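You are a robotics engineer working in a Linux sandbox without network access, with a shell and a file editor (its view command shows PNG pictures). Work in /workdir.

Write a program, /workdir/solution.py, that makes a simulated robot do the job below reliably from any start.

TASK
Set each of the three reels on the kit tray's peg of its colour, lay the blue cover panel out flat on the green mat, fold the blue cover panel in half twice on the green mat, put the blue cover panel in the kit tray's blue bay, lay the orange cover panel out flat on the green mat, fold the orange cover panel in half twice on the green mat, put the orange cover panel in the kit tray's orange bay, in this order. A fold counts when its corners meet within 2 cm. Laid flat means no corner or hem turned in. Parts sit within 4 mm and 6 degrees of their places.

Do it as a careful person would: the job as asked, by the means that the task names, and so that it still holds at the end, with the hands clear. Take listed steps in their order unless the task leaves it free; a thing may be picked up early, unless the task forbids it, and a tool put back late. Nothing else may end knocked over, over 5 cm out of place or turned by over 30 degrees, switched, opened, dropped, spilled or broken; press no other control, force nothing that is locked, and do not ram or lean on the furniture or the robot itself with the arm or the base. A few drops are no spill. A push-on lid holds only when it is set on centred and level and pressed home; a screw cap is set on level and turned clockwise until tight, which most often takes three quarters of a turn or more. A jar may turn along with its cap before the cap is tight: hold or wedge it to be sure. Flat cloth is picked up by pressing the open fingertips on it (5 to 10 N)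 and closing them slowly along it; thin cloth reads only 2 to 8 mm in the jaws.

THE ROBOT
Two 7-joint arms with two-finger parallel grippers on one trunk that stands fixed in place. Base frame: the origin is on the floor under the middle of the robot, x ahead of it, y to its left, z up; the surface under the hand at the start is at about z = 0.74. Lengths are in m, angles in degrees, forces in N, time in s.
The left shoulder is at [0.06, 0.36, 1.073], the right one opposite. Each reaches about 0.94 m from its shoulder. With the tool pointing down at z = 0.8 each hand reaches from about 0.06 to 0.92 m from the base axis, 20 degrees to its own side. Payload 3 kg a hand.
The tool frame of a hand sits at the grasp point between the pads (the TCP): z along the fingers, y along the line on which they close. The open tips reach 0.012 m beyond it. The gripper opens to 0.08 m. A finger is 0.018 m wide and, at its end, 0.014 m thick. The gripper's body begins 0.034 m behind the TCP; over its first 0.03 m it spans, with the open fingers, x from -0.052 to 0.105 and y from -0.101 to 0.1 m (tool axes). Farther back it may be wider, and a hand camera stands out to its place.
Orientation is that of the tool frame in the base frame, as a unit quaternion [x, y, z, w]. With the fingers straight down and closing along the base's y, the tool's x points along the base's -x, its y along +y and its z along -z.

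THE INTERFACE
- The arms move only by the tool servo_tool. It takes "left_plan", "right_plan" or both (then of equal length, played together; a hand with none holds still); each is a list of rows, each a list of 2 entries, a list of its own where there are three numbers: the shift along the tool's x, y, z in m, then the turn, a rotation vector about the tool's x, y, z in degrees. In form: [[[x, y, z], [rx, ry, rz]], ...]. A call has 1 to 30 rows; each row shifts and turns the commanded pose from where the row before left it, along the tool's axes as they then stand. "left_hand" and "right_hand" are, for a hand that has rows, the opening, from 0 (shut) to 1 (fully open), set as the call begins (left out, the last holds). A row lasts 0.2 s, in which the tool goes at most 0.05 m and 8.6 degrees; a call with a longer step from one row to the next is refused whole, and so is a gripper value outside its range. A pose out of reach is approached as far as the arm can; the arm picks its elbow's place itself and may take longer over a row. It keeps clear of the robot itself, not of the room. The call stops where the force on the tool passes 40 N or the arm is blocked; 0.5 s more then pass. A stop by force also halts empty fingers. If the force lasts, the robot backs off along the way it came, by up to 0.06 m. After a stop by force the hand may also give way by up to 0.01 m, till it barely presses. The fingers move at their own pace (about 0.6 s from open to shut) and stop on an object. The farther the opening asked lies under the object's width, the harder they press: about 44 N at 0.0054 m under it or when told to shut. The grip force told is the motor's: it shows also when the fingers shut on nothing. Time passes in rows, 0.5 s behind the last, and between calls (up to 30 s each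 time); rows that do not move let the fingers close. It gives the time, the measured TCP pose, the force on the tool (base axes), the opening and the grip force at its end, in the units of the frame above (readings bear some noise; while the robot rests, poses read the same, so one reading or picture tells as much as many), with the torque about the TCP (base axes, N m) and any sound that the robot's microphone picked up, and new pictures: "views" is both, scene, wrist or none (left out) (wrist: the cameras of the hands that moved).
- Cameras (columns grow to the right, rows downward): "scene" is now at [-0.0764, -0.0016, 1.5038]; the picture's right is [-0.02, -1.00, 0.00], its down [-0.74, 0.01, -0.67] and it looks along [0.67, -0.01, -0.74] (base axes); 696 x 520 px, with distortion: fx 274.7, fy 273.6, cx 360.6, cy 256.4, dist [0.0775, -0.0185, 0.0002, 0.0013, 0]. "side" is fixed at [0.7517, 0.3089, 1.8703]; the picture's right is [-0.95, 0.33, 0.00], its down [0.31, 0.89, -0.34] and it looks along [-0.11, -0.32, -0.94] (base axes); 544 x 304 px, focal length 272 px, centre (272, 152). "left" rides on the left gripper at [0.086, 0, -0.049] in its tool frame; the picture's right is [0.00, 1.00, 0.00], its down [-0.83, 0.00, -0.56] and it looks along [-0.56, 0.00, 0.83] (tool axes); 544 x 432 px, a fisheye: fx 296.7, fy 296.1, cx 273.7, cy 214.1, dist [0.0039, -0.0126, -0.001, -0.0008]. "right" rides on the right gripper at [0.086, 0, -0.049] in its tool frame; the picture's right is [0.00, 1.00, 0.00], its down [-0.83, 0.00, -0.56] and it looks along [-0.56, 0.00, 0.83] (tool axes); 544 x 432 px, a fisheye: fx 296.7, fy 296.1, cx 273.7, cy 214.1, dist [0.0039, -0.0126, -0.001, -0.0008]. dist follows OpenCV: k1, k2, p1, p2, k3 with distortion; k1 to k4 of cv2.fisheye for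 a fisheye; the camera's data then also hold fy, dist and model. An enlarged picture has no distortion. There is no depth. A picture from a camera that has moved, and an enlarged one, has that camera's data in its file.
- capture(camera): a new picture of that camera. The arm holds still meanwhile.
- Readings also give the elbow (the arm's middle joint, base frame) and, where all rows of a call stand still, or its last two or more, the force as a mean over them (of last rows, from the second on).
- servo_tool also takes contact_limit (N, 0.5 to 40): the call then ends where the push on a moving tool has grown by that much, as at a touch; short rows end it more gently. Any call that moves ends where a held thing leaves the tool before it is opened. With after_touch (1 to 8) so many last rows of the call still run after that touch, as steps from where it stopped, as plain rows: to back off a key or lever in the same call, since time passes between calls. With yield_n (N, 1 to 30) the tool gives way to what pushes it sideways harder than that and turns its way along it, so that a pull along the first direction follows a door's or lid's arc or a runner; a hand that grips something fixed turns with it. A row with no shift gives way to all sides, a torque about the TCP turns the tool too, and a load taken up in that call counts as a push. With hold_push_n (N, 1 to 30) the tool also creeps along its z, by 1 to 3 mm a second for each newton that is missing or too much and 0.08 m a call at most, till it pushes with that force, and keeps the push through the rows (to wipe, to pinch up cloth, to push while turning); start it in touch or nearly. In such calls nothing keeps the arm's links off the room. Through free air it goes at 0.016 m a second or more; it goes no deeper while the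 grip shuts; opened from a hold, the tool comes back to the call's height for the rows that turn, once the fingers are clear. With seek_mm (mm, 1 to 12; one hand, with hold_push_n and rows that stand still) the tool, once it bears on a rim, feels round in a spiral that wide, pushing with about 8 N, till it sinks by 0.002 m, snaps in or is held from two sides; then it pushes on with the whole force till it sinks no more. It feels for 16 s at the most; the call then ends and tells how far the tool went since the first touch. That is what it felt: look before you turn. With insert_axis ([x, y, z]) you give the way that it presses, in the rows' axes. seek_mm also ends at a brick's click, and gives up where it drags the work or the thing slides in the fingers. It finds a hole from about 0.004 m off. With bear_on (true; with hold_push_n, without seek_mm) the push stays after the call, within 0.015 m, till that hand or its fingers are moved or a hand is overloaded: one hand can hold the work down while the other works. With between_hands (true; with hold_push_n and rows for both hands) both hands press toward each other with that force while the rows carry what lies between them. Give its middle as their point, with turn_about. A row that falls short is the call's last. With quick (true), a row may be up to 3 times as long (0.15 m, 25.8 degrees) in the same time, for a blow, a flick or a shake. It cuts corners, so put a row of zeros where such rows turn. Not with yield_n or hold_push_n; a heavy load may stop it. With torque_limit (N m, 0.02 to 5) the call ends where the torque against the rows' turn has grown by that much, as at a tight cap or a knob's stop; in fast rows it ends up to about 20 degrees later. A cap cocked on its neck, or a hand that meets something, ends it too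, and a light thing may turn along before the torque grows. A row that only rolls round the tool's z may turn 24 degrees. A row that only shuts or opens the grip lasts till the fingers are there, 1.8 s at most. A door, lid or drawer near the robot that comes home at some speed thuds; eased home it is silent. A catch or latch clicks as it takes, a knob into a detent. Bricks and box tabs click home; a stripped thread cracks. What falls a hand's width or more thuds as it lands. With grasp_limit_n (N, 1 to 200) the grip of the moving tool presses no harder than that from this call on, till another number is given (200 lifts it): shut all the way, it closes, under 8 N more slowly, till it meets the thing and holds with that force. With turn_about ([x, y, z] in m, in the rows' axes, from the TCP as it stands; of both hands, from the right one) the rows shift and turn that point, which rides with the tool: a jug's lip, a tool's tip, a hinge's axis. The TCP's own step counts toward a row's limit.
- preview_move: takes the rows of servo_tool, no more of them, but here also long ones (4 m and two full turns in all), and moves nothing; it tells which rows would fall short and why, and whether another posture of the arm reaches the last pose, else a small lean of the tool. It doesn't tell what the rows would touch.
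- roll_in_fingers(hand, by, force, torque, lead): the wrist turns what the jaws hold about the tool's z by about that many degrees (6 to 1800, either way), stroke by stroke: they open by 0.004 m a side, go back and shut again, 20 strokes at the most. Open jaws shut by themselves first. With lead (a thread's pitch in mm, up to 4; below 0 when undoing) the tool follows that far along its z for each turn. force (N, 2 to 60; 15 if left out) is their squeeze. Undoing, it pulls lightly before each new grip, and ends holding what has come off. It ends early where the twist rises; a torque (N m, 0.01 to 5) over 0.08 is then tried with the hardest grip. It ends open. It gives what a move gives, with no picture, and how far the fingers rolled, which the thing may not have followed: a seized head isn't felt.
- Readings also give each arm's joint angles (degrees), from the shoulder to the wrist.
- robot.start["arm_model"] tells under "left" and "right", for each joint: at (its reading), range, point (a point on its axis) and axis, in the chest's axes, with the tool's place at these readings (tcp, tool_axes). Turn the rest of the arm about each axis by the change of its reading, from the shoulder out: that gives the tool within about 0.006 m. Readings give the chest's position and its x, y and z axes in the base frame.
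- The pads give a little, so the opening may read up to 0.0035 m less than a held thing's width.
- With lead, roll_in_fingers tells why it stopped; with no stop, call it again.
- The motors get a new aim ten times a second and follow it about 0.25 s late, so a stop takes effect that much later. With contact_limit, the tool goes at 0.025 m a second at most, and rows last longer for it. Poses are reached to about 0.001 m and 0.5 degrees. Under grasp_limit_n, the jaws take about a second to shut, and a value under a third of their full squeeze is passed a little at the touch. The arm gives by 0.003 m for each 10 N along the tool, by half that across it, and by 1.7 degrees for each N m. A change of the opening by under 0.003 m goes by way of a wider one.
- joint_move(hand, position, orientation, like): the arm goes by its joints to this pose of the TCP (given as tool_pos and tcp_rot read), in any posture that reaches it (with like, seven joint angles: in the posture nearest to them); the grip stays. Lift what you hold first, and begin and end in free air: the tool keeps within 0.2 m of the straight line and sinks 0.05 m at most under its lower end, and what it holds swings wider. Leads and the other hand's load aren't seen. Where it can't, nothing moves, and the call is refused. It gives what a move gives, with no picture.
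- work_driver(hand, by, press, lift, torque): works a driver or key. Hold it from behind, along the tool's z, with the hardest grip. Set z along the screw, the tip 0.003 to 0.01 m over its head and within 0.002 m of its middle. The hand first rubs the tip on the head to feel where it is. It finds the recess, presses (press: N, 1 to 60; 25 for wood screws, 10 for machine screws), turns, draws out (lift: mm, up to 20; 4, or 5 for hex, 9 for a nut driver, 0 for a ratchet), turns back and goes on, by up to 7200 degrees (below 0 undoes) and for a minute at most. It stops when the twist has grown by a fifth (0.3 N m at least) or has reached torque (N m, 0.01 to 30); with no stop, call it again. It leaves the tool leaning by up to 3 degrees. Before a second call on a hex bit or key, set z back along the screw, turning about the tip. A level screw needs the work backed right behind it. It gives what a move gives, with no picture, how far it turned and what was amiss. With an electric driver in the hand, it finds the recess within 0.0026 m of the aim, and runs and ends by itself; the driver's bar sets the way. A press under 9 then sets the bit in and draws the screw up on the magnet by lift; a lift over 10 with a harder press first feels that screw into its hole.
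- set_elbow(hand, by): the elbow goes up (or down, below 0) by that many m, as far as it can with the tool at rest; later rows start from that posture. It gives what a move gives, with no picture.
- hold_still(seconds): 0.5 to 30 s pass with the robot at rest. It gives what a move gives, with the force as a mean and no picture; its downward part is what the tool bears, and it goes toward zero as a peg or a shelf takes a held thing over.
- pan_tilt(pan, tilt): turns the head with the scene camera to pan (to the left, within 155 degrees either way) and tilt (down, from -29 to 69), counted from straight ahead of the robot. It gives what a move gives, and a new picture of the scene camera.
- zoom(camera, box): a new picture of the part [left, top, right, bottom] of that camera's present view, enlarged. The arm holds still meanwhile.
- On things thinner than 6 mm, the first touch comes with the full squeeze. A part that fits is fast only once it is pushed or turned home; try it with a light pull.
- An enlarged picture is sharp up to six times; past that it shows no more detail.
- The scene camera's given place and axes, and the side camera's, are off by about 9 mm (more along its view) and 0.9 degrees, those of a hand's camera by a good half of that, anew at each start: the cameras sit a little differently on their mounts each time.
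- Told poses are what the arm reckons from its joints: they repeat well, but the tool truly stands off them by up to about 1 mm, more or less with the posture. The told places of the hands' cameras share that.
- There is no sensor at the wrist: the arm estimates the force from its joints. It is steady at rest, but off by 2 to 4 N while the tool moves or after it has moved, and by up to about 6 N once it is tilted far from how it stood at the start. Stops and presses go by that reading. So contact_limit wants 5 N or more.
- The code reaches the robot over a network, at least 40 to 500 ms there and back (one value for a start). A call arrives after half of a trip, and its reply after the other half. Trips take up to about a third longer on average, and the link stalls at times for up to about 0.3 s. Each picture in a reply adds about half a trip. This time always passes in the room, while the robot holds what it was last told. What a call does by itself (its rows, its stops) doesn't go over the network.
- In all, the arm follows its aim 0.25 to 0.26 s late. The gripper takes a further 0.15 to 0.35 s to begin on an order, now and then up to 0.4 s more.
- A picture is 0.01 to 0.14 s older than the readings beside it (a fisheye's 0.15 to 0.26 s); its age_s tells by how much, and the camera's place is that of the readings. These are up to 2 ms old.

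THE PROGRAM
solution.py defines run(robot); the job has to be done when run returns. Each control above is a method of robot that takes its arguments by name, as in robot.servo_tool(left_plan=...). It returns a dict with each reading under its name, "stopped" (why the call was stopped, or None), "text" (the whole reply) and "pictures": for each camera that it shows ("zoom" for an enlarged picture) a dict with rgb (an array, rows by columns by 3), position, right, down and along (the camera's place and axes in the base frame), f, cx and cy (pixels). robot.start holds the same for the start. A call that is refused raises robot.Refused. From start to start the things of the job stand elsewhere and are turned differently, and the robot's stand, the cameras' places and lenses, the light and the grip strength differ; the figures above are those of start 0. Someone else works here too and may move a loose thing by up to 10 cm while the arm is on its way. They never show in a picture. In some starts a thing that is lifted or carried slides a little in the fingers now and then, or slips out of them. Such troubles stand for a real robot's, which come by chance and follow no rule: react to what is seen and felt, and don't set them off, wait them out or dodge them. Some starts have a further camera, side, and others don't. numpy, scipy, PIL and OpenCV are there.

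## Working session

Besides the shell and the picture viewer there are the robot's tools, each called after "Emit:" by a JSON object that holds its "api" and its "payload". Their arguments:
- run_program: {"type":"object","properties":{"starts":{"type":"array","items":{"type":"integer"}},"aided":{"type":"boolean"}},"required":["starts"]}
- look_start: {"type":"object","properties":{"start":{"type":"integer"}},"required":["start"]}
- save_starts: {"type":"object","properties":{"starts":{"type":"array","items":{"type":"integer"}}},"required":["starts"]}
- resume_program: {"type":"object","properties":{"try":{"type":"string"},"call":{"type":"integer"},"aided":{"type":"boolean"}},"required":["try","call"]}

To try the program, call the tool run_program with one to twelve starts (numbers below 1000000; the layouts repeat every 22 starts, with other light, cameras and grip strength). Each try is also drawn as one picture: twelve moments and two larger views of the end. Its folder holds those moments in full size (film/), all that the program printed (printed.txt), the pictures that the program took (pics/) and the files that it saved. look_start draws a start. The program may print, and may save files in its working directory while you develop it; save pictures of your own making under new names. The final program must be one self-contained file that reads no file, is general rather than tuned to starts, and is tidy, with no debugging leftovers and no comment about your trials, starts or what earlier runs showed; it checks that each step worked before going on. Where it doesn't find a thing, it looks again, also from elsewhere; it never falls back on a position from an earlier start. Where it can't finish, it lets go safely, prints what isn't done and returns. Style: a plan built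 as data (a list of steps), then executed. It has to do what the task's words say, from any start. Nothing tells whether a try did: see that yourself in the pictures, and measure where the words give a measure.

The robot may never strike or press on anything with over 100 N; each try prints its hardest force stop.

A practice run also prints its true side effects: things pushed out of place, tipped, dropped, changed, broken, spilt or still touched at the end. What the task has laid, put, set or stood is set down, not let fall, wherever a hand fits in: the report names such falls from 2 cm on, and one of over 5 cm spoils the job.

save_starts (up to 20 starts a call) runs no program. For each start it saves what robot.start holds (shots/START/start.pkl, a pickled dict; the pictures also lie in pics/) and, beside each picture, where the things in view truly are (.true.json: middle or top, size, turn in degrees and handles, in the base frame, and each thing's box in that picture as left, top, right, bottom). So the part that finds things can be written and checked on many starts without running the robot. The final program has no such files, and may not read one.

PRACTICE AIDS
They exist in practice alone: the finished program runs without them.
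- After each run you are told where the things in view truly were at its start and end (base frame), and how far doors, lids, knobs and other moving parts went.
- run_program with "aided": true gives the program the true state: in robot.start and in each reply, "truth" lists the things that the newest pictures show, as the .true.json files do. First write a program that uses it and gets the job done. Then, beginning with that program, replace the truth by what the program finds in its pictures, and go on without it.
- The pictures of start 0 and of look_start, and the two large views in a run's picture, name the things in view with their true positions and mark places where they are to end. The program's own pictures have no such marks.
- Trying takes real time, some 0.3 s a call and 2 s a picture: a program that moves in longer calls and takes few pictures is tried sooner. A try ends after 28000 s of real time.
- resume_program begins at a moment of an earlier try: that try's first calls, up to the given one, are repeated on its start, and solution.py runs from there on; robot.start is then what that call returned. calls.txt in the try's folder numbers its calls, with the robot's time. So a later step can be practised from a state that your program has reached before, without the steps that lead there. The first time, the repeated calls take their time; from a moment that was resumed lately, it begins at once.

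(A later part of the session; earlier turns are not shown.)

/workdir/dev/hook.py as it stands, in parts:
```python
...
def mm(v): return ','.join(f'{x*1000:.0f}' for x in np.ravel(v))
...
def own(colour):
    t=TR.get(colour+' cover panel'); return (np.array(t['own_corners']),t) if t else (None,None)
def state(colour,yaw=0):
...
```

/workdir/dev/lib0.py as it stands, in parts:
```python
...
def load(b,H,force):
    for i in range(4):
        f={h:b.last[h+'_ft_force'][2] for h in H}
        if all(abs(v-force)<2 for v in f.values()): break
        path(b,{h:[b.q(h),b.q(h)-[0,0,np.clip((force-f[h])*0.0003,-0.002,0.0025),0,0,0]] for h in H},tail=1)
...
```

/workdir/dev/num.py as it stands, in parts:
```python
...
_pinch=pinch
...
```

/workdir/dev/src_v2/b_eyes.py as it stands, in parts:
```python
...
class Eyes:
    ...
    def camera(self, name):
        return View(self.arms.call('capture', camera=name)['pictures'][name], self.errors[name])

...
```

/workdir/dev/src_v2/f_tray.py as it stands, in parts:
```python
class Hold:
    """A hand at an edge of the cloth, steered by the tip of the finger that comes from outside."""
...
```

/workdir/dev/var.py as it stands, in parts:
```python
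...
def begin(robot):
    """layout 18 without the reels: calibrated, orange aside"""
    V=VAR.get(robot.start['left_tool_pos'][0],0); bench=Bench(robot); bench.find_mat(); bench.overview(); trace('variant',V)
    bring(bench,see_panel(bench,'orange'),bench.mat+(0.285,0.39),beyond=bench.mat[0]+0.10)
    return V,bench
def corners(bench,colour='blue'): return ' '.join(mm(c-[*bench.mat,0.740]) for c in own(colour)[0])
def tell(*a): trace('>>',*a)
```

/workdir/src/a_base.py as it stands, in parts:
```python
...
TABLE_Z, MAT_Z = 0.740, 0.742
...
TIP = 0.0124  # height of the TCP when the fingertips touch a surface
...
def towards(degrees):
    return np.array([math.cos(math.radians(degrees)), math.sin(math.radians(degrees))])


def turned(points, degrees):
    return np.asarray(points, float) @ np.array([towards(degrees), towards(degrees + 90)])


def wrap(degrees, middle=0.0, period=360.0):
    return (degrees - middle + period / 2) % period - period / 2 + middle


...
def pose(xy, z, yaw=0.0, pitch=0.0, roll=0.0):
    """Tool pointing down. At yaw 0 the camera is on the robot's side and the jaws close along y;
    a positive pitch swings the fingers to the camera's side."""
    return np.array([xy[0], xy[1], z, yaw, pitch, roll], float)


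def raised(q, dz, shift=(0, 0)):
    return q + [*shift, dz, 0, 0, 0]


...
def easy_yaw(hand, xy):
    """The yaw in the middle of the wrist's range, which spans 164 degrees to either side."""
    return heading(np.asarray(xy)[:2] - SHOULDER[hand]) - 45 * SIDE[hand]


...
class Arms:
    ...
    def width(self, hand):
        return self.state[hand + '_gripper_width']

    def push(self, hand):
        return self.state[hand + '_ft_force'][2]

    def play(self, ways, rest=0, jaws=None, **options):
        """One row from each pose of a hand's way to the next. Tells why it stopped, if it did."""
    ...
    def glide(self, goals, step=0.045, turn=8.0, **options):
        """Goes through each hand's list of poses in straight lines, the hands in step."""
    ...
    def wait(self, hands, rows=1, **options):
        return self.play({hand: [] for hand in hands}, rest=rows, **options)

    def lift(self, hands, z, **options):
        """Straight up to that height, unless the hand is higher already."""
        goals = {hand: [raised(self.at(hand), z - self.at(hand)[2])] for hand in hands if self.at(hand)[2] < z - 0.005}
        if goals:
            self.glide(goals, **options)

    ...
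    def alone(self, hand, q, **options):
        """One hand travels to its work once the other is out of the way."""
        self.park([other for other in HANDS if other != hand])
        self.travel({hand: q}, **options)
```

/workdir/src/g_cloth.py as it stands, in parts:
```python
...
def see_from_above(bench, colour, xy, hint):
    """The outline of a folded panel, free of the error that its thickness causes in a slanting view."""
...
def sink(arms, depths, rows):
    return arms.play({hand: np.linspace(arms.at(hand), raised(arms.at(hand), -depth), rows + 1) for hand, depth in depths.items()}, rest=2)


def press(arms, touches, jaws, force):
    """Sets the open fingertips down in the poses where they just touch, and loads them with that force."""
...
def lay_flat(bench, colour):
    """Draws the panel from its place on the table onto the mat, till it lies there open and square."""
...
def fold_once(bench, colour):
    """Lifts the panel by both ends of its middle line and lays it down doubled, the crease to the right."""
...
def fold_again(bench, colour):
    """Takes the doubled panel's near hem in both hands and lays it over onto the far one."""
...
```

```bash
cd /workdir && cat dev/hook.py dev/var.py dev/num.py dev/y8.py dev/y7.py dev/tt.sh dev/ta.sh dev/build.sh dev/sheet.py
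```

```text
# ---------------- dev hook ----------------
import pickle as _pk, sys as _sys, time as _time
TR={}; LOG=[]; DEV=dict(colour='blue',n=0,t0=_time.time(),bench=None,f=open('trace.txt','w'))
def trace(*a): print(f"[{DEV['n']} t{DEV['bench'].arms.state['time_s']:.0f} w{_time.time()-DEV['t0']:.0f}]",*a,file=DEV['f'],flush=True)
def mm(v): return ','.join(f'{x*1000:.0f}' for x in np.ravel(v))
_call=Arms.call
def _call2(self,control,**k):
    try: r=_call(self,control,**k)
    except Trouble as e: trace('REFUSED',control,k.get('hand'),str(e)[-60:]); raise
    DEV['n']+=1
    if control=='servo_tool': DEV['text']=r.get('text','')
    for t in r.get('truth') or []: TR[t['name']]=t
    if DEV['bench'] and DEV['bench'].mat is not None and 'right_elbow' in r:
        DEV['ew']=min(DEV.get('ew',9),r['right_elbow'][1]-DEV['bench'].mat[1]+0.62); DEV['ez']=min(DEV.get('ez',9),r['right_elbow'][2])
    if control=='joint_move': trace('jm',k['hand'][0],np.round(r[k['hand']+'_joint angles']).astype(int).tolist(),r[k['hand']+'_elbow'],'err',mm(np.array(k['position'])-r[k['hand']+'_tool_pos']))
    if control=='set_elbow': trace('elbow',k['hand'],f"{k['by']:.2f}",r[k['hand']+'_elbow'])
    who=[f.f_code.co_name for f,_ in __import__('traceback').walk_stack(_sys._getframe())]
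    who=[w for w in who if w not in('wrapped','call','play','glide','move','go','wait','_call2','camera','head','above','<lambda>','<genexpr>')][:3]
    if r.get('stopped') and 'feel' not in who: trace('STOP',who[0],r['stopped'][11:80],hands())
    elif 'short' in r.get('text','') : trace('SHORT',who[0],r['text'][max(0,r['text'].index('short')-80):][:200].replace(chr(10),' '))
    if 'hold_push_n' in k and 'slide' in who: trace('slid',hands())
    if control in('capture','zoom'):
        p=dict(list(r['pictures'].values())[0]); f=f"my_{DEV['n']:03d}_{who[0]}.png"; cv2.imwrite(f,p.pop('rgb')[...,::-1]); b=DEV['bench']
        LOG.append(dict(n=DEV['n'],tag=who,file=f,cam=k['camera'],pic=p,truth=r.get('truth'),errors=b.eyes.errors,mat=b.mat,state={k:v for k,v in self.state.items() if k.endswith(('_pos','_rot','_width'))}))
        _pk.dump(LOG,open('log.pkl','wb'))
    return r
Arms.call=_call2
_init=Bench.__init__
def _init2(self,robot): _init(self,robot); DEV['bench']=self
Bench.__init__=_init2
def own(colour):
    t=TR.get(colour+' cover panel'); return (np.array(t['own_corners']),t) if t else (None,None)
def state(colour,yaw=0):
    C,t=own(colour)
    if C is None: return ''
    b=DEV['bench']; D=np.linalg.norm(C[:,None]-C[None],axis=2); top=f"top{t['top_z']*1000-742:.0f}"
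    if D.max()<0.09:
        m=C.mean(0); return f"Q MAX {D.max()*1000:.0f} "+' '.join(mm([*turned(c[:2]-m[:2],-yaw),c[2]-0.742]) for c in C)+' '+top
    if D[0,1]<0.07 and D[2,3]<0.07:
        if colour=='orange': C=C[[2,3,0,1]]
        u=heading(C[2]-C[1]); return f"H near {mm(turned((C[0]-C[1])[:2],-u))} far {mm(turned((C[3]-C[2])[:2],-u))} ang {u:.1f} {top}"
    return f"F open {t['lies_open']} "+' '.join(mm(c-[*b.mat,0.742]) for c in C)+f" {top}"
def after(name,fn,owner=None):
    old=getattr(owner,name) if owner else globals()[name]
    def wrapped(*a,**k):
        try: r=old(*a,**k)
        except Trouble as e: trace(name,'TROUBLE',e,hands()); raise
        fn(r,*a,**k); return r
    setattr(owner,name,wrapped) if owner else globals().__setitem__(name,wrapped)
def sh(s): b=DEV['bench']; return f"@{mm(s.middle-b.mat)} yaw {s.yaw:.1f} size {mm(s.size)} area {s.area/PANEL.prod():.3f}"
def hands(): a=DEV['bench'].arms; return ' '.join(f"{h[0]}:{mm(a.at(h)[:3]-[*DEV['bench'].mat,.742])} y{a.at(h)[3]:.0f} r{reach(h,a.at(h)):.2f} F{a.push(h):.0f} w{a.width(h)*1000:.1f}" for h in HANDS if a.at(h)[2]<0.9)
after('see_panel',lambda r,b,c,*a,**k: trace('see',c,sh(r),'diag',mm(np.linalg.norm(r.corners[:2]-r.corners[2:],axis=1)),'|',state(c)))
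def _above(r,b,c,xy,hint):
    trace('above',c,sh(r),'|',state(c,r.yaw if hint==0 else hint))
after('see_from_above',_above)
after('press',lambda r,*a,**k: trace('press',hands()))
after('pinch',lambda r,*a,**k: trace('pinch',hands()))
def _peeled(r,b,holds,*a):
    for hd in holds: b.eyes.camera(hd)
    trace('peel',hands(),'|',rel(DEV['colour'],list(holds.values())[0].edge,list(holds.values())[0].inward))
def rel(colour,o,yaw):
    C,t=own(colour); return '' if C is None else ' '.join(mm([*turned(c[:2]-o[:2],-yaw),c[2]-.742]) for c in C)
after('peel',_peeled)
after('draw_onto_mat',lambda r,*a: trace('lifted'))
after('best_trail',lambda t,b,tray,c,p,cr,*m: m or t is None or trace(f'trail out{wrap(t.out):.0f} y{wrap(t.yaw):.0f} p{t.pitch} s{length(t.shift)*1000:.0f}'))
after('slide',lambda r,b,s,g,t,*a,**k: trace('slide',r,'to',mm(g-b.mat),f'{t:.0f}'))
after('take_reel',lambda r,b,h,c,g: trace('take',c,hands()))
after('mount_reel',lambda r,b,c: trace('mounted',c))
after('shift_tray',lambda r,b,g: trace('tray',mm(b.tray.middle-b.mat),f'{b.tray.yaw:.0f} goal',mm(g.middle-b.mat),f'{g.yaw:.0f}',TR.get('kit tray')))
def _done(r,b,name,*a): trace('==',name,r,f"elbow-wall {DEV.pop('ew',0):.2f} elbowz {DEV.pop('ez',0):.2f}")
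after('carry_out',_done)

_move=Arms.move
def _move2(self,goals,**k):
    try: _move(self,goals,**k)
    except Trouble as e: trace('MOVE',e,hands(),DEV['text'][:420].replace(chr(10),' '),[(self.state[h+'_joint angles'],self.state[h+'_elbow']) for h in goals]); raise
Arms.move=_move2


VAR = {0.6659: 0, 0.6409: 1, 0.5927: 2, 0.5776: 3, 0.5211: 4, 0.5643: 5, 0.5245: 6, 0.6151: 7, 0.6556: 8, 0.5004: 9, 0.5286: 10, 0.554: 11}
def begin(robot):
    """layout 18 without the reels: calibrated, orange aside"""
    V=VAR.get(robot.start['left_tool_pos'][0],0); bench=Bench(robot); bench.find_mat(); bench.overview(); trace('variant',V)
    bring(bench,see_panel(bench,'orange'),bench.mat+(0.285,0.39),beyond=bench.mat[0]+0.10)
    return V,bench
def corners(bench,colour='blue'): return ' '.join(mm(c-[*bench.mat,0.740]) for c in own(colour)[0])
def tell(*a): trace('>>',*a)


START = {0.4726: 0, 0.5902: 1, 0.4973: 2, 0.604: 3, 0.4666: 4, 0.6206: 5, 0.5028: 6, 0.6357: 7, 0.4763: 8, 0.6134: 9, 0.6061: 10, 0.5906: 11, 0.6506: 12, 0.5061: 13, 0.5463: 14, 0.5122: 15, 0.5319: 16, 0.507: 17, 0.6659: 18, 0.591: 19, 0.5177: 20, 0.5416: 21, 0.5139: 22, 0.4993: 23, 0.6409: 40, 0.5927: 62, 0.5776: 84, 0.5211: 106, 0.5643: 128, 0.5245: 150, 0.6151: 172, 0.6556: 194, 0.5004: 216, 0.5286: 238, 0.554: 260}
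def number(robot): return START.get(robot.start['left_tool_pos'][0],0)
def joints(): a=DEV['bench'].arms; return ' '.join(f"{h[0]}{np.round(a.state[h+'_joint angles']).astype(int).tolist()}".replace(' ','') for h in HANDS)
def shot(bench,hands_,tag):
    for hd in hands_: bench.eyes.camera(hd)
    tell(tag,hands(),'|',rel(DEV['colour'],np.array([bench.table[0,0],bench.mat[1]]),0))
_shut=shut_on
def shut_on(bench,holds,spot,jaws):
    if len(holds)==2: tell('risen',joints())
    _shut(bench,holds,spot,jaws)
    if len(holds)==2: shot(bench,['left'],'shut')
_pinch=pinch
def pinch(bench,touches,*a):
    before=own(DEV['colour'])[0]; _pinch(bench,touches,*a)
    bench.eyes.camera('left'); C,t=own(DEV['colour'])
    tell('gather',' '.join(mm(d[:2]) for d in C-before),'top',mm(t['top_z']-.742))
after('take_hem',lambda r,b,h,o: tell('overhangs',mm(list(o.values()))))


WAYS=[[(-8,1.2,5),(10,1.2,5),(13,5,6),(17,11,8),(24,18,10),(28,7,10)],
      [(-8,1.2,5),(10,1.2,5),(13,5,8),(17,10,14),(24,14,22)],
      [(-8,1.2,5),(16,1.2,5),(19,6,8),(24,12,14),(30,9,18)],
      [(-8,1.2,5),(8,1.2,5),(11,6,8),(16,14,14),(25,22,22)],
      [(-8,1.2,5),(25,1.2,5),(32,5,10)],
      [(-8,1.2,5),(12,1.2,5),(16,6,10),(24,14,20),(34,16,24),(36,7,20)]]
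def cycle(bench,k):
    arms=bench.arms; packet=bench.cloth; way=[(a/1000,u/1000,l) for a,u,l in WAYS[k]]
    middle=packet.middle+turned((packet.local(packet.rim)[:,0].max()-packet.size[0]/2,0),packet.yaw)
    edge=packet.edge(middle,packet.yaw-90); hold=Hold(edge,packet.yaw+90,wrap(packet.yaw,easy_yaw('right',edge),180),0)
    q=hold.pose(*way[0],0.08); arms.alone('right',raised(q,0.11),jaws=0.08); press(arms,{'right':q},0.08,3); sunk=arms.at('right')[2]-q[2]
    arms.glide({'right':[raised(hold.pose(*s,0.08),sunk*(s[1]<0.002)) for s in way[1:]]},step=0.004,turn=4,rest=1); bench.eyes.camera('right')
    shut_on(bench,{'right':hold},way[-1],0.08); w=[arms.width('right')]; bench.eyes.camera('right')
    arms.go('right',hold.pose(0.064,0.046,0),step=0.02,rest=2,jaws=0,grasp_limit_n=4); w.append(arms.width('right')); bench.eyes.camera('right')
    arms.go('right',hold.pose(0.144,HANGING+0.006,0),hold.pose(0.144,HANGING+0.05,0),step=0.025,rest=2,jaws=0,grasp_limit_n=200); bench.eyes.camera('scene')
    C=own('blue')[0]; hang=mm(arms.at('right')[2]-C[:,2])
    at=hold.pose; arms.go('right',at(HANGING+0.03,HANGING+0.03),at(HANGING,HANGING+0.008),at(HANGING-0.04,HANGING-0.02),at(0.03,0.04),at(0.008,0.008),step=0.018,rest=1)
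    arms.wait(['right'],1,jaws=0.01); bench.picked.clear(); arms.go('right',at(0.004,0.012),at(-0.008,0.03),step=0.008,jaws=0.03)
    bench.cloth=see_from_above(bench,'blue',packet.middle,0); tell(f'cycle way {k} sunk {sunk*1000:.1f} w {w[0]*1000:.1f} {w[1]*1000:.1f} hang {hang}',state('blue'))

def run(robot):
    N=number(robot); V=[1,2,6,0,10,4,9,3,12,13,18,5].index(N); bench=Bench(robot); TUNE.update(pitch=[8,15][V%2]); tell('N',N,'V',V,TUNE['pitch'])
    for name,action,args in make_plan()[:8]:
        if not carry_out(bench,name,action,args,1 if action is fold_again else 3) and 'reel' not in name: return
    try:
        for c in range(3):
            cycle(bench,(V+2*c+V//6)%6); C=own('blue')[0]
            if np.linalg.norm(C[:,None]-C[None],axis=2).max()>0.04: break
    except Trouble as t: tell('trouble',t)


def shot(bench,hands_,tag):
    for hd in hands_: bench.eyes.camera(hd)
    tell(tag,hands(),'|',rel(DEV['colour'],np.array([bench.table[0,0],bench.mat[1]]),0))
_shut=shut_on
def shut_on(bench,holds,spot,jaws):
    if len(holds)==2: shot(bench,holds,'risen')
    _shut(bench,holds,spot,jaws)
    if len(holds)==2: shot(bench,holds,'shut')
_pinch=pinch
def pinch(bench,touches,*a):
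    before=own(DEV['colour'])[0]; _pinch(bench,touches,*a)
    for hd in touches: bench.eyes.camera(hd)
    bench.eyes.camera('scene'); C,t=own(DEV['colour']); m=(before[[0,3]].mean(0)+before[[1,2]].mean(0))/2
    tell('gather',' '.join(mm(d[:2]) for d in C-before),'top',mm(t['top_z']-.742),'aim',mm([touches['left'][1]-before[:2,1].mean(),touches['right'][1]-before[2:,1].mean()]))
after('take_hem',lambda r,b,h,o: tell('overhangs',mm(list(o.values()))))

def run(robot):
    V,bench=begin(robot); arms=bench.arms
    TUNE.update(jaws=[0.038,0.041][V//3%2],**[dict(lean=22,deep=0.019),dict(lean=22,deep=0.019,over=0.008),dict(lean=33,deep=0.021)][V%3]); tell(TUNE)
    try:
        lay_flat(bench,'blue'); fold_once(bench,'blue'); shot(bench,[],'laid'); fold_again(bench,'blue'); shot(bench,[],'packet'); stow(bench,'blue')
    except Trouble as t: tell('trouble',t); arms.park(); bench.eyes.head(*bench.table); tell(state('blue'))
#!/bin/bash
# tt.sh run pattern [width]: trace lines of the layout-18 variants, in variant order
cd /workdir; for s in 18 40 62 84 106 128 150 172 194 216 238 260; do f=runs/${1}_start$s/trace.txt; [ -f $f ] && { echo "== $s $(grep -o 'variant [0-9]*' $f)"; grep -E "$2" $f | sed -E 's/^\[[0-9]+ t[0-9]+ w[0-9]+\] (>> )?//' | cut -c1-${3:-170}; }; done
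#!/bin/bash
# ta.sh run pattern [width]: trace lines of all starts of a run
cd /workdir; for f in $(ls -v runs/${1}_start*/trace.txt); do echo "== $(dirname $f | sed 's/.*start//')"; grep -E "$2" $f | sed -E 's/^\[[0-9]+ t[0-9]+ w[0-9]+\] (>> )?//; s/ y-?[0-9]+ r0/ r0/g; s/above (blue|orange) @[^|]*\|//' | cut -c1-${3:-170}; done
#!/bin/bash
# build.sh [extra dev files...]   (none: the final program)
cd /workdir; cat src/[a-z]_*.py "$@" > solution.py; python3 -m py_compile solution.py && python3 -m pyflakes solution.py 2>/dev/null | head; wc -l solution.py
import sys,cv2,numpy as np,glob
# usage: sheet.py out cols width files...
out,cols,W=sys.argv[1],int(sys.argv[2]),int(sys.argv[3])
ims=[]
for f in sys.argv[4:]:
    im=cv2.imread(f); h,w=im.shape[:2]
    im=cv2.resize(im,(W,int(h*W/w)),interpolation=cv2.INTER_AREA)
    t=f.split('/')[1].split('start')[-1]+':'+f.split('/')[-1][:-4]
    cv2.putText(im,t,(4,14),0,0.5,(0,0,0),3);cv2.putText(im,t,(4,14),0,0.5,(0,255,255),1)
    ims.append(im)
rows=[]
for i in range(0,len(ims),cols):
    r=ims[i:i+cols]; H=max(x.shape[0] for x in r)
    r=[np.pad(x,((0,H-x.shape[0]),(0,0),(0,0))) for x in r]+[np.zeros((H,W,3),np.uint8)]*(cols-len(r))
    rows.append(np.hstack(r))
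cv2.imwrite(out,np.vstack(rows))
```

```bash
cd /workdir
grep -n "def scoop" -A22 dev/lib0.py | sed -n 1,110p; grep -n "def scoop" -A20 dev/lib1.py | head -40
```

```text
148:def scoop(b,h,edge,n,yaw,depth=0.045,gap=0.008,thick=0.002,force=6,stage=0.008,z=0.756,pitch=0,pics=(),share=1.0):
149-    """edge: point on the edge, n: inward unit normal; the inner finger stays put"""
150-    H=[h]; w=depth+gap; inner=edge+n*depth
151-    sgn=np.sign(rot(P([0,0],0,yaw)).as_matrix()[:2,1]@n)
152-    def q(x,zz):
153-        roll=np.degrees(np.arctan2(thick,x+0.010))
154-        return P(inner-n*x/2-n*(1-share)*(w-x)/2,zz,yaw,pitch,-sgn*roll)
155-    b.move(**{h:[q(w,z+0.05),q(w,z+0.015)],h+'_hand':w/0.08})
156-    b.move(**{h:[q(w,z+0.001)]},step=0.008)
157-    press(b,H,4,force); log=[]; t0=b.last['time_s']
158-    for i,x in enumerate(np.linspace(w,0,int(round(w/stage))+1)[1:]):
159-        r=b.move(**{h:[q(max(x,0.0),b.q(h)[2])],h+'_hand':x/0.08},hold_push_n=force,tail=1)
160-        log.append(f"{r[h+'_gripper_width']*1000:.0f}:{r[h+'_ft_force'][2]:.0f}:{b.q(h)[2]*1000-750:.1f}"+('!' if r['stopped'] else ''))
161-        if r['stopped'] and x>0: press(b,H,3,force)
162-        if i in pics: b.cap(h)
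163-    b.still(H,2,**{h+'_hand':0.0})
164-    print('SCOOP',' '.join(log),'| w',b.last[h+'_gripper_width'],f"dt {b.last['time_s']-t0:.0f} call {b.n}",flush=True)
165:def scoop2(b,G,depth=0.025,gap=0.008,force=6,stage=0.008,pics=(),thick=0.002,z=0.756):
166-    """G: hand -> (edge point, inward normal, yaw, pitch)"""
167-    H=list(G); w=depth+gap
168-    def q(h,x,zz):
169-        edge,n,yaw,pitch=G[h]; sgn=np.sign(rot(P([0,0],0,yaw)).as_matrix()[:2,1]@n)
170-        return P(edge+n*depth-n*x/2,zz,yaw,pitch,-sgn*np.degrees(np.arctan2(thick,x+0.010)))
171-    hw=lambda x:{h+'_hand':x/0.08 for h in H}
172-    zz={h:z+0.00012*abs(G[h][3]) for h in H}
173-    b.move(**{h:[q(h,w,zz[h]+0.05),q(h,w,zz[h]+0.015)] for h in H},**hw(w))
174-    b.move(**{h:[q(h,w,zz[h]+0.001)] for h in H},step=0.008)
175-    press(b,H,4,force); log=[]; t0=b.last['time_s']
176-    for i,x in enumerate(np.linspace(w,0,int(round(w/stage))+1)[1:]):
177-        r=b.move(**{h:[q(h,max(x,0.0),b.q(h)[2])] for h in H},**hw(x),hold_push_n=force,tail=1)
178-        log.append('/'.join(f"{r[h+'_gripper_width']*1000:.0f}:{r[h+'_ft_force'][2]:.0f}:{b.q(h)[2]*1000-750:.1f}" for h in H)+('!' if r['stopped'] else ''))
179-        if r['stopped'] and x>0: press(b,H,3,force)
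180-        if i in pics:
181-            for h in H: b.cap(h)
182-    b.still(H,2,**hw(0))
183-    print('SCOOP',' '.join(log),'| w',[b.last[h+'_gripper_width'] for h in H],f"dt {b.last['time_s']-t0:.0f} call {b.n}",flush=True)
184:def scoop3(b,G,prog,force=6,pics=(),z=0.7555):
185-    """G: hand -> (edge point, inward normal, yaw, pitch); prog: [(outer pad pos, inner pad pos, roll)] mm from the edge"""
186-    H=list(G)
187-    def q(h,s,zz):
188-        edge,n,yaw,pitch=G[h]; sgn=np.sign(rot(P([0,0],0,yaw)).as_matrix()[:2,1]@n)
189-        return P(edge+n*(s[0]+s[1])/2000,zz,yaw,pitch,-sgn*s[2])
190-    hw=lambda s:{h+'_hand':max(0,s[1]-s[0])/80 for h in H}
191-    zz={h:z+0.00012*abs(G[h][3]) for h in H}; s=prog[0]
192-    b.move(**{h:[q(h,s,zz[h]+0.05),q(h,s,zz[h]+0.015)] for h in H},**hw(s))
193-    b.move(**{h:[q(h,s,zz[h]+0.001)] for h in H},step=0.008)
194-    press(b,H,4,force); log=[]; t0=b.last['time_s']
195-    for i,s in enumerate(prog[1:]):
196-        r=b.move(**{h:[q(h,s,b.q(h)[2])] for h in H},**hw(s),hold_push_n=force,tail=1)
197-        log.append('/'.join(f"{r[h+'_gripper_width']*1000:.0f}:{r[h+'_ft_force'][2]:.0f}:{b.q(h)[2]*1000-750:.1f}" for h in H)+('!' if r['stopped'] else ''))
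198-        if r['stopped'] and s[1]>s[0]: press(b,H,3,force)
199-        if i in pics:
200-            for h in H: b.zoom(h,[170,260,374,422])
201-    b.still(H,2,**hw(s))
202-    print('SCOOP',' '.join(log),'| w',[b.last[h+'_gripper_width'] for h in H],f"dt {b.last['time_s']-t0:.0f} call {b.n}",flush=True)
203-ZB=[130,210,414,432]
204-def roof(b,h,tip,n,yaw,d=0.027,force=5,stages=(70,60,50,40,30,20,10,0),pics=(),z=0.7545):
205-    H=[h]; p=tip+n*d
206-    b.move(**{h:[P(p,z+0.05,yaw),P(p,z+0.015,yaw)],h+'_hand':1.0})
--
230:def scoop4(b,G,prog,force=9,pics=(),z=0.7555,cam=None):
231-    H=list(G)
232-    def q(h,s,zz):
233-        edge,n,yaw,pitch=G[h]; sgn=np.sign(rot(P([0,0],0,yaw)).as_matrix()[:2,1]@n)
234-        return P(edge+n*(s[0]+s[1])/2000,zz,yaw,pitch,-sgn*s[2])
235-    hw=lambda s:{h+'_hand':max(0,s[1]-s[0])/80 for h in H}
236-    zz={h:z+0.00012*abs(G[h][3]) for h in H}; s=prog[0]
237-    b.move(**{h:[q(h,s,zz[h]+0.05),q(h,s,zz[h]+0.015)] for h in H},**hw(s))
238-    b.move(**{h:[q(h,s,zz[h]+0.001)] for h in H},step=0.008)
239-    load(b,H,force); t0=b.last['time_s']
240-    fmt=lambda: '/'.join(f"{b.last[h+'_gripper_width']*1000:.0f}:{b.last[h+'_ft_force'][2]:.0f}:{b.q(h)[2]*1000-750:.1f}" for h in H)+('!' if b.last['stopped'] else '')
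241-    log=[fmt()]
242-    for i,(s0,s) in enumerate(zip(prog[:-1],prog[1:])):
243-        r=path(b,{h:[q(h,s0,0),q(h,s,0)] for h in H},**hw(s),tail=1); log.append(fmt())
244-        if r['stopped'] and s[1]>s[0]: load(b,H,force)
245-        if i in pics:
246-            for h in H: b.zoom(h,[170,260,374,422])
247-    b.still(H,2,**hw(s))
248-    print('SCOOP',' '.join(log),'| w',[b.last[h+'_gripper_width'] for h in H],f"dt {b.last['time_s']-t0:.0f} call {b.n}",flush=True)
249-def pinch4(b,poses,w=55,force=7,stage=9,pics=(),cams=()):
250-    H=list(poses); up=lambda q,z: np.r_[q[:2],z,q[3:]]
251-    b.move(**{h:[up(q,q[2]+0.05),up(q,q[2]+0.015)] for h,q in poses.items()}, **{h+'_hand':w/80 for h in H})
252-    b.move(**{h:[up(q,q[2]+0.0005)] for h,q in poses.items()}, step=0.008)
171:def scoop(b,G,depth=0.046,gap=0.009,roll=1.7,stage=0.009,z=0.7544,end=0.0):
172-    """G: hand -> (edge point, inward normal, yaw, pitch)"""
173-    H=list(G); w=depth+gap
174-    def q(h,x,r=roll):
175-        edge,n,yaw,pitch=G[h]; sgn=np.sign(rot(P([0,0],0,yaw)).as_matrix()[:2,1]@n)
176-        return P(edge+n*(depth-x/2),z+lean(pitch)+(w/2+0.007)*np.sin(np.radians(roll)),yaw,pitch,-sgn*r)
177-    seat(b,{h:q(h,w) for h in H},w); log=[fmt(b,H)]
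178-    xs=np.linspace(w,0,int(round(w/stage))+1)
179-    for x0,x in zip(xs[:-1],xs[1:]):
180-        r=path(b,{h:[q(h,x0),q(h,x)] for h in H},tail=1,**hands(H,max(x,end))); log.append(fmt(b,H))
181-        if r['stopped'] and x>0: sink(b,{h:0.002 for h in H},n=3)
182-    b.still(H,2,**hands(H,end)); log.append(fmt(b,H))
183-    print('SCOOP',*log,f'[{b.n}]',flush=True)
184-def pat(b,h,p,yaw,z,w=0.0):
185-    b.move(**{h:[P(p,0.80,yaw)]},**hands([h],w)); b.move(**{h:[P(p,z+0.004,yaw),P(p,z,yaw)]},step=0.008,tail=2); b.rel([h],[0,0,0.04])
186-def R2(a): return Rot.from_euler('z',a,degrees=True).as_matrix()[:2,:2]
187-def seat(b,poses,w,pre=0.0023,f=8):
188-    H=list(poses)
189-    b.move(**{h:[up(q,0.05),up(q,0.02)] for h,q in poses.items()},**hands(H,w))
190-    elbows(b,H)
191-    b.move(**{h:[up(q,0.007),up(q,0.002)] for h,q in poses.items()})
--
196:def scoop(b,h,edge,n,yaw,depth=0.046,gap=0.009,roll=1.7,stage=0.009,z=0.7544,f=8,soft=0):
197-    H=[h]; w=depth+gap; sgn=np.sign(rot(P([0,0],0,yaw)).as_matrix()[:2,1]@n)
198-    q=lambda x: P(edge+n*(depth-x/2),z+(w/2+0.007)*np.sin(np.radians(roll)),yaw,0,-sgn*roll)
199-    seat(b,{h:q(w)},w,f=f)
200-    inner=lambda: (b.q(h)[:2]-edge)@n+b.w(h)/2
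201-    note=lambda: f"{b.w(h)*1000:.1f}:{b.fz(h):.0f}:{(inner()-depth)*1000:.1f}"+('!' if b.last['stopped'] else '')
202-    log=[note(),f"M{np.dot(b.last[h+'_moment'][:2],[n[1],-n[0]]):.2f} r{b.q(h)[5]*-sgn:.1f}"]
203-    if soft:
204-        xs=np.linspace(w,0,16)
205-        for k in range(0,15,5):
206-            path(b,{h:[q(x) for x in xs[k:k+6]]},grasp_limit_n=soft,**hands(H,0)); log.append(note())
207-    else:
208-        xs=np.linspace(w,0,int(round(w/stage))+1)
209-        for x0,x in zip(xs[:-1],xs[1:]):
210-            r=path(b,{h:[q(x0),q(x)]},tail=1,**hands(H,x)); log.append(note())
211-            if r['stopped'] and x>0: sink(b,{h:0.002},n=3)
212-    b.still(H,2,grasp_limit_n=200,**hands(H,0)); log.append(note())
213-    print('SCOOP',*log,f'[{b.n}]',flush=True)
```

```bash
cd /workdir && python3 - <<'EOF'
import pickle,glob
L=pickle.load(open('runs/071_start0/log.pkl','rb'))
for e in L: print(e['n'],e['tag'],e['cam'],end='; ')
print()
for t in L[-1]['truth']: print(t)
EOF
dev/ta.sh 071 'above|cycle' 200 | head -60
```

```text
3 ['calibrate', 'find_mat', 'carry_out'] scene; 4 ['calibrate', 'find_mat', 'carry_out'] scene; 6 ['calibrate', 'find_mat', 'carry_out'] left; 9 ['calibrate', 'find_mat', 'carry_out'] right; 11 ['calibrate', 'find_mat', 'carry_out'] right; 13 ['overview', 'spot_reels', 'set_reel'] scene; 15 ['take_reel', 'mount_reel', 'set_reel'] right; 20 ['mount_reel', 'set_reel', 'carry_out'] right; 27 ['mount_reel', 'set_reel', 'carry_out'] right; 29 ['overview', 'spot_reels', 'set_reel'] scene; 30 ['free_spot', 'fetch_reel', 'set_reel'] scene; 32 ['take_reel', 'fetch_reel', 'set_reel'] right; 41 ['take_reel', 'mount_reel', 'set_reel'] right; 46 ['mount_reel', 'set_reel', 'carry_out'] right; 51 ['mount_reel', 'set_reel', 'carry_out'] right;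 53 ['overview', 'spot_reels', 'set_reel'] scene; 54 ['free_spot', 'fetch_reel', 'set_reel'] scene; 56 ['take_reel', 'fetch_reel', 'set_reel'] left; 66 ['take_reel', 'mount_reel', 'set_reel'] right; 73 ['overview', 'spot_reels', 'set_reel'] scene; 75 ['take_reel', 'mount_reel', 'set_reel'] right; 80 ['mount_reel', 'set_reel', 'carry_out'] right; 86 ['mount_reel', 'set_reel', 'carry_out'] right; 88 ['overview', 'clear_mat', 'carry_out'] scene; 89 ['see_panel', 'lay_flat', 'carry_out'] scene; 97 ['see_panel', 'lay_flat', 'carry_out'] scene; 98 ['see_panel', 'lay_flat', 'carry_out'] scene; 106 ['see_panel', 'lay_flat', 'carry_out'] scene; 115 ['see_panel', 'lay_flat', 'carry_out'] scene; 116 ['see_panel', 'lay_flat', 'carry_out'] scene; 117 ['see_panel', 'fold_once', 'carry_out'] scene; 127 ['see_panel', 'fold_once', 'carry_out'] scene; 137 ['see_panel', 'fold_once', 'carry_out'] scene; 
{'name': 'kit tray', 'centre': [0.657, -0.388, 0.775], 'size': [0.236, 0.412, 0.07], 'yaw': 120.0, 'tilt': 0, 'foot_top_z': [0.74, 0.81]}
{'name': 'orange thread reel', 'centre': [0.619, -0.32, 0.791], 'size': [0.036, 0.036, 0.05], 'yaw': 144.0, 'tilt': 0, 'foot_top_z': [0.766, 0.816]}
{'name': 'blue thread reel', 'centre': [0.696, -0.455, 0.791], 'size': [0.036, 0.036, 0.05], 'yaw': -48.0, 'tilt': 0, 'foot_top_z': [0.766, 0.816]}
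{'name': 'elastic reel', 'centre': [0.656, -0.388, 0.783], 'size': [0.05, 0.05, 0.034], 'yaw': 139.0, 'tilt': 0, 'foot_top_z': [0.766, 0.8]}
{'name': 'blue cover panel', 'centre': [0.594, 0.015, 0.742], 'corners': [[0.736, -0.152, 0.742], [0.723, 0.19, 0.744], [0.442, 0.187, 0.742], [0.454, -0.153, 0.742]], 'top_z': 0.745, 'own_corners': [[0.442, 0.187, 0.742], [0.454, -0.153, 0.742], [0.736, -0.152, 0.742], [0.723, 0.19, 0.744]], 'lies_open': 1.0}
{'name': 'green mat', 'top': [0.59, 0.015, 0.742], 'size': [0.39, 0.32], 'yaw': -90.0}
{'name': "kit tray's blue bay", 'top': [0.757, -0.331, 0.744], 'size': [0.23, 0.175], 'yaw': 120.0}
{'name': 'orange cover panel', 'centre': [0.87, 0.405, 0.74], 'corners': [[1.02, 0.231, 0.74], [1.01, 0.573, 0.74], [0.728, 0.571, 0.741], [0.74, 0.232, 0.74]], 'top_z': 0.742, 'own_corners': [[1.02, 0.231, 0.74], [1.01, 0.573, 0.74], [0.728, 0.571, 0.741], [0.74, 0.232, 0.74]], 'lies_open': 1.0}
{'name': "kit tray's orange bay", 'top': [0.557, -0.446, 0.744], 'size': [0.23, 0.175], 'yaw': 120.0}
== 0
== 1
 H near -8,6 far -8,0 ang 0.8 top12
== 2
== 3
 H near -8,6 far -7,2 ang 0.4 top12
 Q MAX 14 7,1,1 -5,-5,3 1,2,0 -2,2,1 top20
 Q MAX 51 19,-7,0 -2,-8,3 -24,19,0 7,-5,1 top25
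cycle way 2 sunk -0.3 w 3.9 3.9 hang 146,139,176,149 Q MAX 51 19,-8,0 -3,-8,3 -23,21,0 7,-5,1 top25
== 4
== 5
 H near -9,8 far -8,1 ang 4.4 top12
== 6
== 9
 H near -7,7 far -7,0 ang 1.0 top12
 Q MAX 17 10,4,0 -3,-3,6 1,-2,0 -7,1,1 top22
 Q MAX 43 19,-3,0 -1,-5,3 -20,15,0 2,-8,0 top27
cycle way 1 sunk -0.3 w 2.5 2.8 hang 156,151,182,154 Q MAX 43 19,-5,0 -2,-5,3 -18,17,0 1,-8,0 top27
== 10
 H near -8,5 far -6,0 ang 0.2 top13
 Q MAX 15 6,0,2 -6,-4,10 1,1,0 -1,2,2 top18
 Q MAX 59 18,-4,0 12,-22,10 -27,20,0 -2,6,3 top26
cycle way 4 sunk -0.0 w 3.8 3.2 hang 158,139,189,168 Q MAX 59 18,-4,0 12,-22,10 -27,21,0 -2,6,3 top26
== 12
 H near -7,6 far -7,0 ang 0.8 top13
 Q MAX 14 7,2,1 -3,-4,7 2,-0,0 -6,3,1 top22
 Q MAX 69 36,4,0 18,5,5 -22,-8,0 -32,-1,1 top52
cycle way 3 sunk 0.1 w 1.5 1.9 hang 178,173,224,224 Q MAX 69 36,6,0 18,6,5 -21,-10,0 -32,-3,1 top52
== 13
== 18
 H near -7,6 far -7,0 ang 0.8 top12
 Q MAX 14 6,4,1 -5,-2,5 2,-0,0 -2,-2,1 top20
 Q MAX 29 14,-3,0 -11,1,2 -10,13,0 6,-11,0 top39
cycle way 5 sunk -0.2 w 2.4 2.7 hang 148,142,175,148 Q MAX 29 14,-2,0 -11,0,2 -11,12,0 7,-11,0 top39
 Q MAX 36 16,-3,0 -6,-1,2 -16,12,0 6,-8,1 top36
cycle way 1 sunk -0.0 w 2.4 2.7 hang 154,150,186,157 Q MAX 36 17,-1,0 -6,-2,2 -17,10,0 7,-7,1 top36
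 Q MAX 35 16,-3,0 -7,2,1 -15,13,0 5,-12,0 top32
cycle way 3 sunk -0.0 w 2.2 2.7 hang 163,160,190,160 Q MAX 35 17,1,0 -7,1,1 -17,10,0 8,-10,0 top32
```

```bash
cd /workdir && ls runs/071_start18 runs/071_start18/film | tr '\n' ' '; ls runs/071_start3 | tr '\n' ' '
```

```text
runs/071_start18: calls.txt film film.png log.pkl my_003_calibrate.png my_004_calibrate.png my_006_calibrate.png my_009_calibrate.png my_011_calibrate.png my_014_overview.png my_016_take_reel.png my_021_mount_reel.png my_027_mount_reel.png my_029_overview.png my_031_take_reel.png my_038_overview.png my_041_take_reel.png my_046_mount_reel.png my_053_mount_reel.png my_055_overview.png my_056_free_spot.png my_058_take_reel.png my_067_take_reel.png my_072_mount_reel.png my_078_mount_reel.png my_080_overview.png my_081_see_panel.png my_089_see_panel.png my_090_see_panel.png my_098_see_panel.png my_106_see_panel.png my_107_see_panel.png my_108_see_panel.png my_118_pinch.png my_126_see_from_above.png my_137_shot.png my_149_see_from_above.png my_155_cycle.png my_161_cycle.png my_163_cycle.png my_165_cycle.png my_172_see_from_above.png my_178_cycle.png my_184_cycle.png my_186_cycle.png my_188_cycle.png my_195_see_from_above.png my_202_cycle.png my_208_cycle.png my_210_cycle.png my_212_cycle.png my_219_see_from_above.png pics printed.txt solution.py trace.txt  runs/071_start18/film: 00_0s.png 01_19s.png 02_43s.png 03_62s.png 04_85s.png 05_111s.png 06_139s.png 07_175s.png 08_226s.png 09_267s.png 10_303s.png 11_350s.png calls.txt film film.png log.pkl my_003_calibrate.png my_004_calibrate.png my_006_calibrate.png my_009_calibrate.png my_011_calibrate.png my_013_overview.png my_015_take_reel.png my_020_mount_reel.png my_028_mount_reel.png my_030_overview.png my_031_free_spot.png my_033_take_reel.png my_042_take_reel.png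 my_047_mount_reel.png my_053_mount_reel.png my_055_overview.png my_056_free_spot.png my_058_take_reel.png my_067_take_reel.png my_072_mount_reel.png my_080_mount_reel.png my_082_overview.png my_085_shift_tray.png my_094_overview.png my_097_shift_tray.png my_106_overview.png my_107_see_panel.png my_116_see_panel.png my_117_see_panel.png my_125_see_panel.png my_135_see_panel.png my_136_see_panel.png my_137_see_panel.png my_147_pinch.png my_155_see_from_above.png my_166_shot.png my_178_see_from_above.png my_184_cycle.png my_190_cycle.png my_192_cycle.png my_194_cycle.png my_201_see_from_above.png pics printed.txt solution.py trace.txt 
```

```bash
cd /workdir && rm -f dev/s.png; r=runs/071_start18; python3 dev/sheet.py dev/s.png 3 520 $r/my_126*.png $r/my_149*.png $r/my_155*.png $r/my_161*.png $r/my_163*.png $r/my_172*.png
```

```text
(no output)
```

View /workdir/dev/s.png

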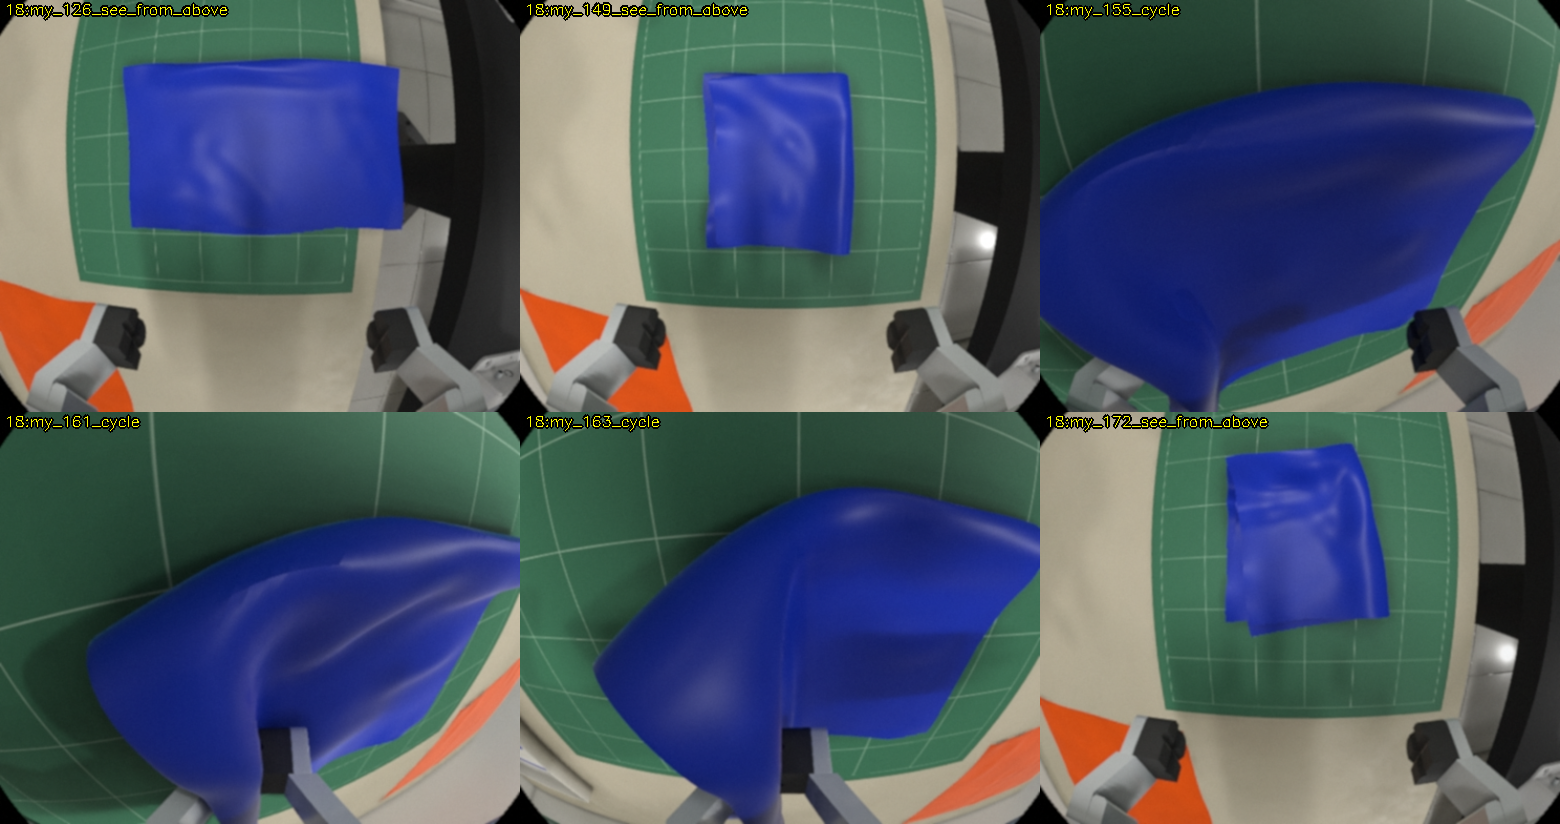

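```bash
cd /workdir && cat > dev/y9.py <<'EOF'


def spread():
    C=own('blue')[0]; return np.linalg.norm(C[:,None]-C[None],axis=2).max()
def scoop(bench,hold,D,F,lean=0.0,stage=0.0045,gap=0.008,thick=0.003):
    arms=bench.arms; w=D+gap
    at=lambda j: hold.pose(D-j,thick-j*math.sin(math.radians(lean)),lean,j)
    arms.alone('right',raised(at(w),0.11),jaws=w); press(arms,{'right':at(w)},w,F); log=[f"F{arms.push('right'):.0f}"]
    js=np.linspace(w,0,round(w/stage)+1)
    for i,(a,b) in enumerate(zip(js[:-1],js[1:])):
        s=arms.play({'right':[at(a),at(b)]},rest=0,jaws=b,grasp_limit_n=200)
        if s: log.append('!'); sink(arms,{'right':0.002},2)
        if i==len(js)//2: bench.eyes.camera('right'); log.append(f"F{arms.push('right'):.0f}")
    arms.wait(['right'],2,jaws=0); log.append(f"F{arms.push('right'):.0f}"); bench.eyes.camera('right')
    return ' '.join(log)
def hang_and_lay(bench,hold,D,H):
    arms=bench.arms; at=lambda a,u,j=0: hold.pose(D+a-j,u,0,j); w=arms.width('right'); s0=state('blue')[2:]
    arms.go('right',at(0.01,0.03),at(0.5*H,0.85*H),at(0.7*H,H+0.05),step=0.025,rest=2); bench.eyes.camera('scene')
    C=own('blue')[0]; hang=mm(arms.at('right')[2]-C[:,2]); w2=arms.width('right')
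    arms.go('right',at(H+0.02,H+0.03),at(H,H+0.008),at(H-0.04,H-0.02),at(0.03,0.04),at(0,0.008),step=0.018,rest=1)
    arms.go('right',at(0,0.008,0.012),jaws=0.012); arms.go('right',at(0,0.010,0.03),jaws=0.03); arms.go('right',at(0,0.04,0.03),step=0.01)
    return f'w {w*1000:.1f} {w2*1000:.1f} held {s0} hang {hang}'
def edge_hold(packet,out):
    edge=packet.edge(packet.middle,packet.yaw+out)
    return Hold(edge,packet.yaw+out+180,wrap(packet.yaw+out+90,easy_yaw('right',edge),180),0)
def t_scoop(out,D,F,lean=0.0):
    def go(bench):
        hold=edge_hold(bench.cloth,out); log=scoop(bench,hold,D/1000,F,lean)
        return log+' '+hang_and_lay(bench,hold,D/1000,{0:0.145,180:0.145,90:0.175,-90:0.175}[out]-D/1000)
    go.tag=f'scoop out{out} D{D} F{F}'; return go
def t_corner(D,F):
    def go(bench):
        p=bench.cloth; inward=p.yaw+50; hold=Hold(p.corners[0],inward,wrap(inward+90,easy_yaw('right',p.corners[0]),180),0)
        return scoop(bench,hold,D/1000,F)+' '+hang_and_lay(bench,hold,D/1000,0.225-D/1000)
    go.tag=f'corner D{D}'; return go
def t_along(jaws,inset):
    def go(bench):
        arms=bench.arms; p=bench.cloth; edge=p.edge(p.middle,p.yaw+180); xy=edge+inset/1000*towards(p.yaw); yaw=wrap(p.yaw,easy_yaw('right',xy),180)
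        q=pose(xy,MAT_Z+TIP+0.003,yaw); arms.alone('right',raised(q,0.11),jaws=jaws/1000); _pinch(bench,{'right':q},jaws/1000); bench.picked.clear(); bench.eyes.camera('right')
        return hang_and_lay(bench,Hold(edge,p.yaw,yaw,0),inset/1000,0.145-inset/1000)
    go.tag=f'along j{jaws} in{inset}'; return go
def t_drag(inset,shift,F):
    def go(bench):
        arms=bench.arms; p=bench.cloth; edge=p.edge(p.middle,p.yaw+180); xy=edge+inset/1000*towards(p.yaw); yaw=wrap(p.yaw,easy_yaw('right',xy),180)
        q=pose(xy,MAT_Z+TIP+0.003,yaw); arms.alone('right',raised(q,0.11),jaws=0.08); press(arms,{'right':q},0.08,F); bench.eyes.camera('right')
        arms.glide({'right':[raised(arms.at('right'),0,turned(shift,p.yaw)/1000)]},step=0.008,rest=1); bench.eyes.camera('right'); arms.lift(['right'],0.80,step=0.02)
        return f'from {mm(p.middle-bench.mat)}'
    go.tag=f'drag in{inset} by{shift} F{F}'; return go
TRIALS=[t_scoop(180,38,20),t_scoop(180,28,20),t_scoop(180,48,20),t_scoop(180,38,8),t_scoop(0,46,20,3),t_scoop(-90,40,20),t_along(40,8),t_along(55,14),t_corner(45,20),
        t_drag(-1,(-50,0),5),t_scoop(180,20,20),t_drag(8,(0,-50),5)]
def run(robot):
    V,bench=begin(robot)
    try:
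        lay_flat(bench,'blue'); fold_once(bench,'blue'); fold_again(bench,'blue')
        for c in range(4):
            trial=TRIALS[(V+5*(c//2))%12]; log=trial(bench)
            bench.cloth=see_from_above(bench,'blue',bench.cloth.middle,0); tell('trial',trial.tag,log,'=>',state('blue')[2:],'at',mm(bench.cloth.middle-bench.mat))
            if spread()>0.03: break
    except Trouble as t: tell('trouble',t)
EOF
dev/build.sh dev/hook.py dev/var.py dev/num.py dev/y9.py
```

```text
1315 solution.py
```

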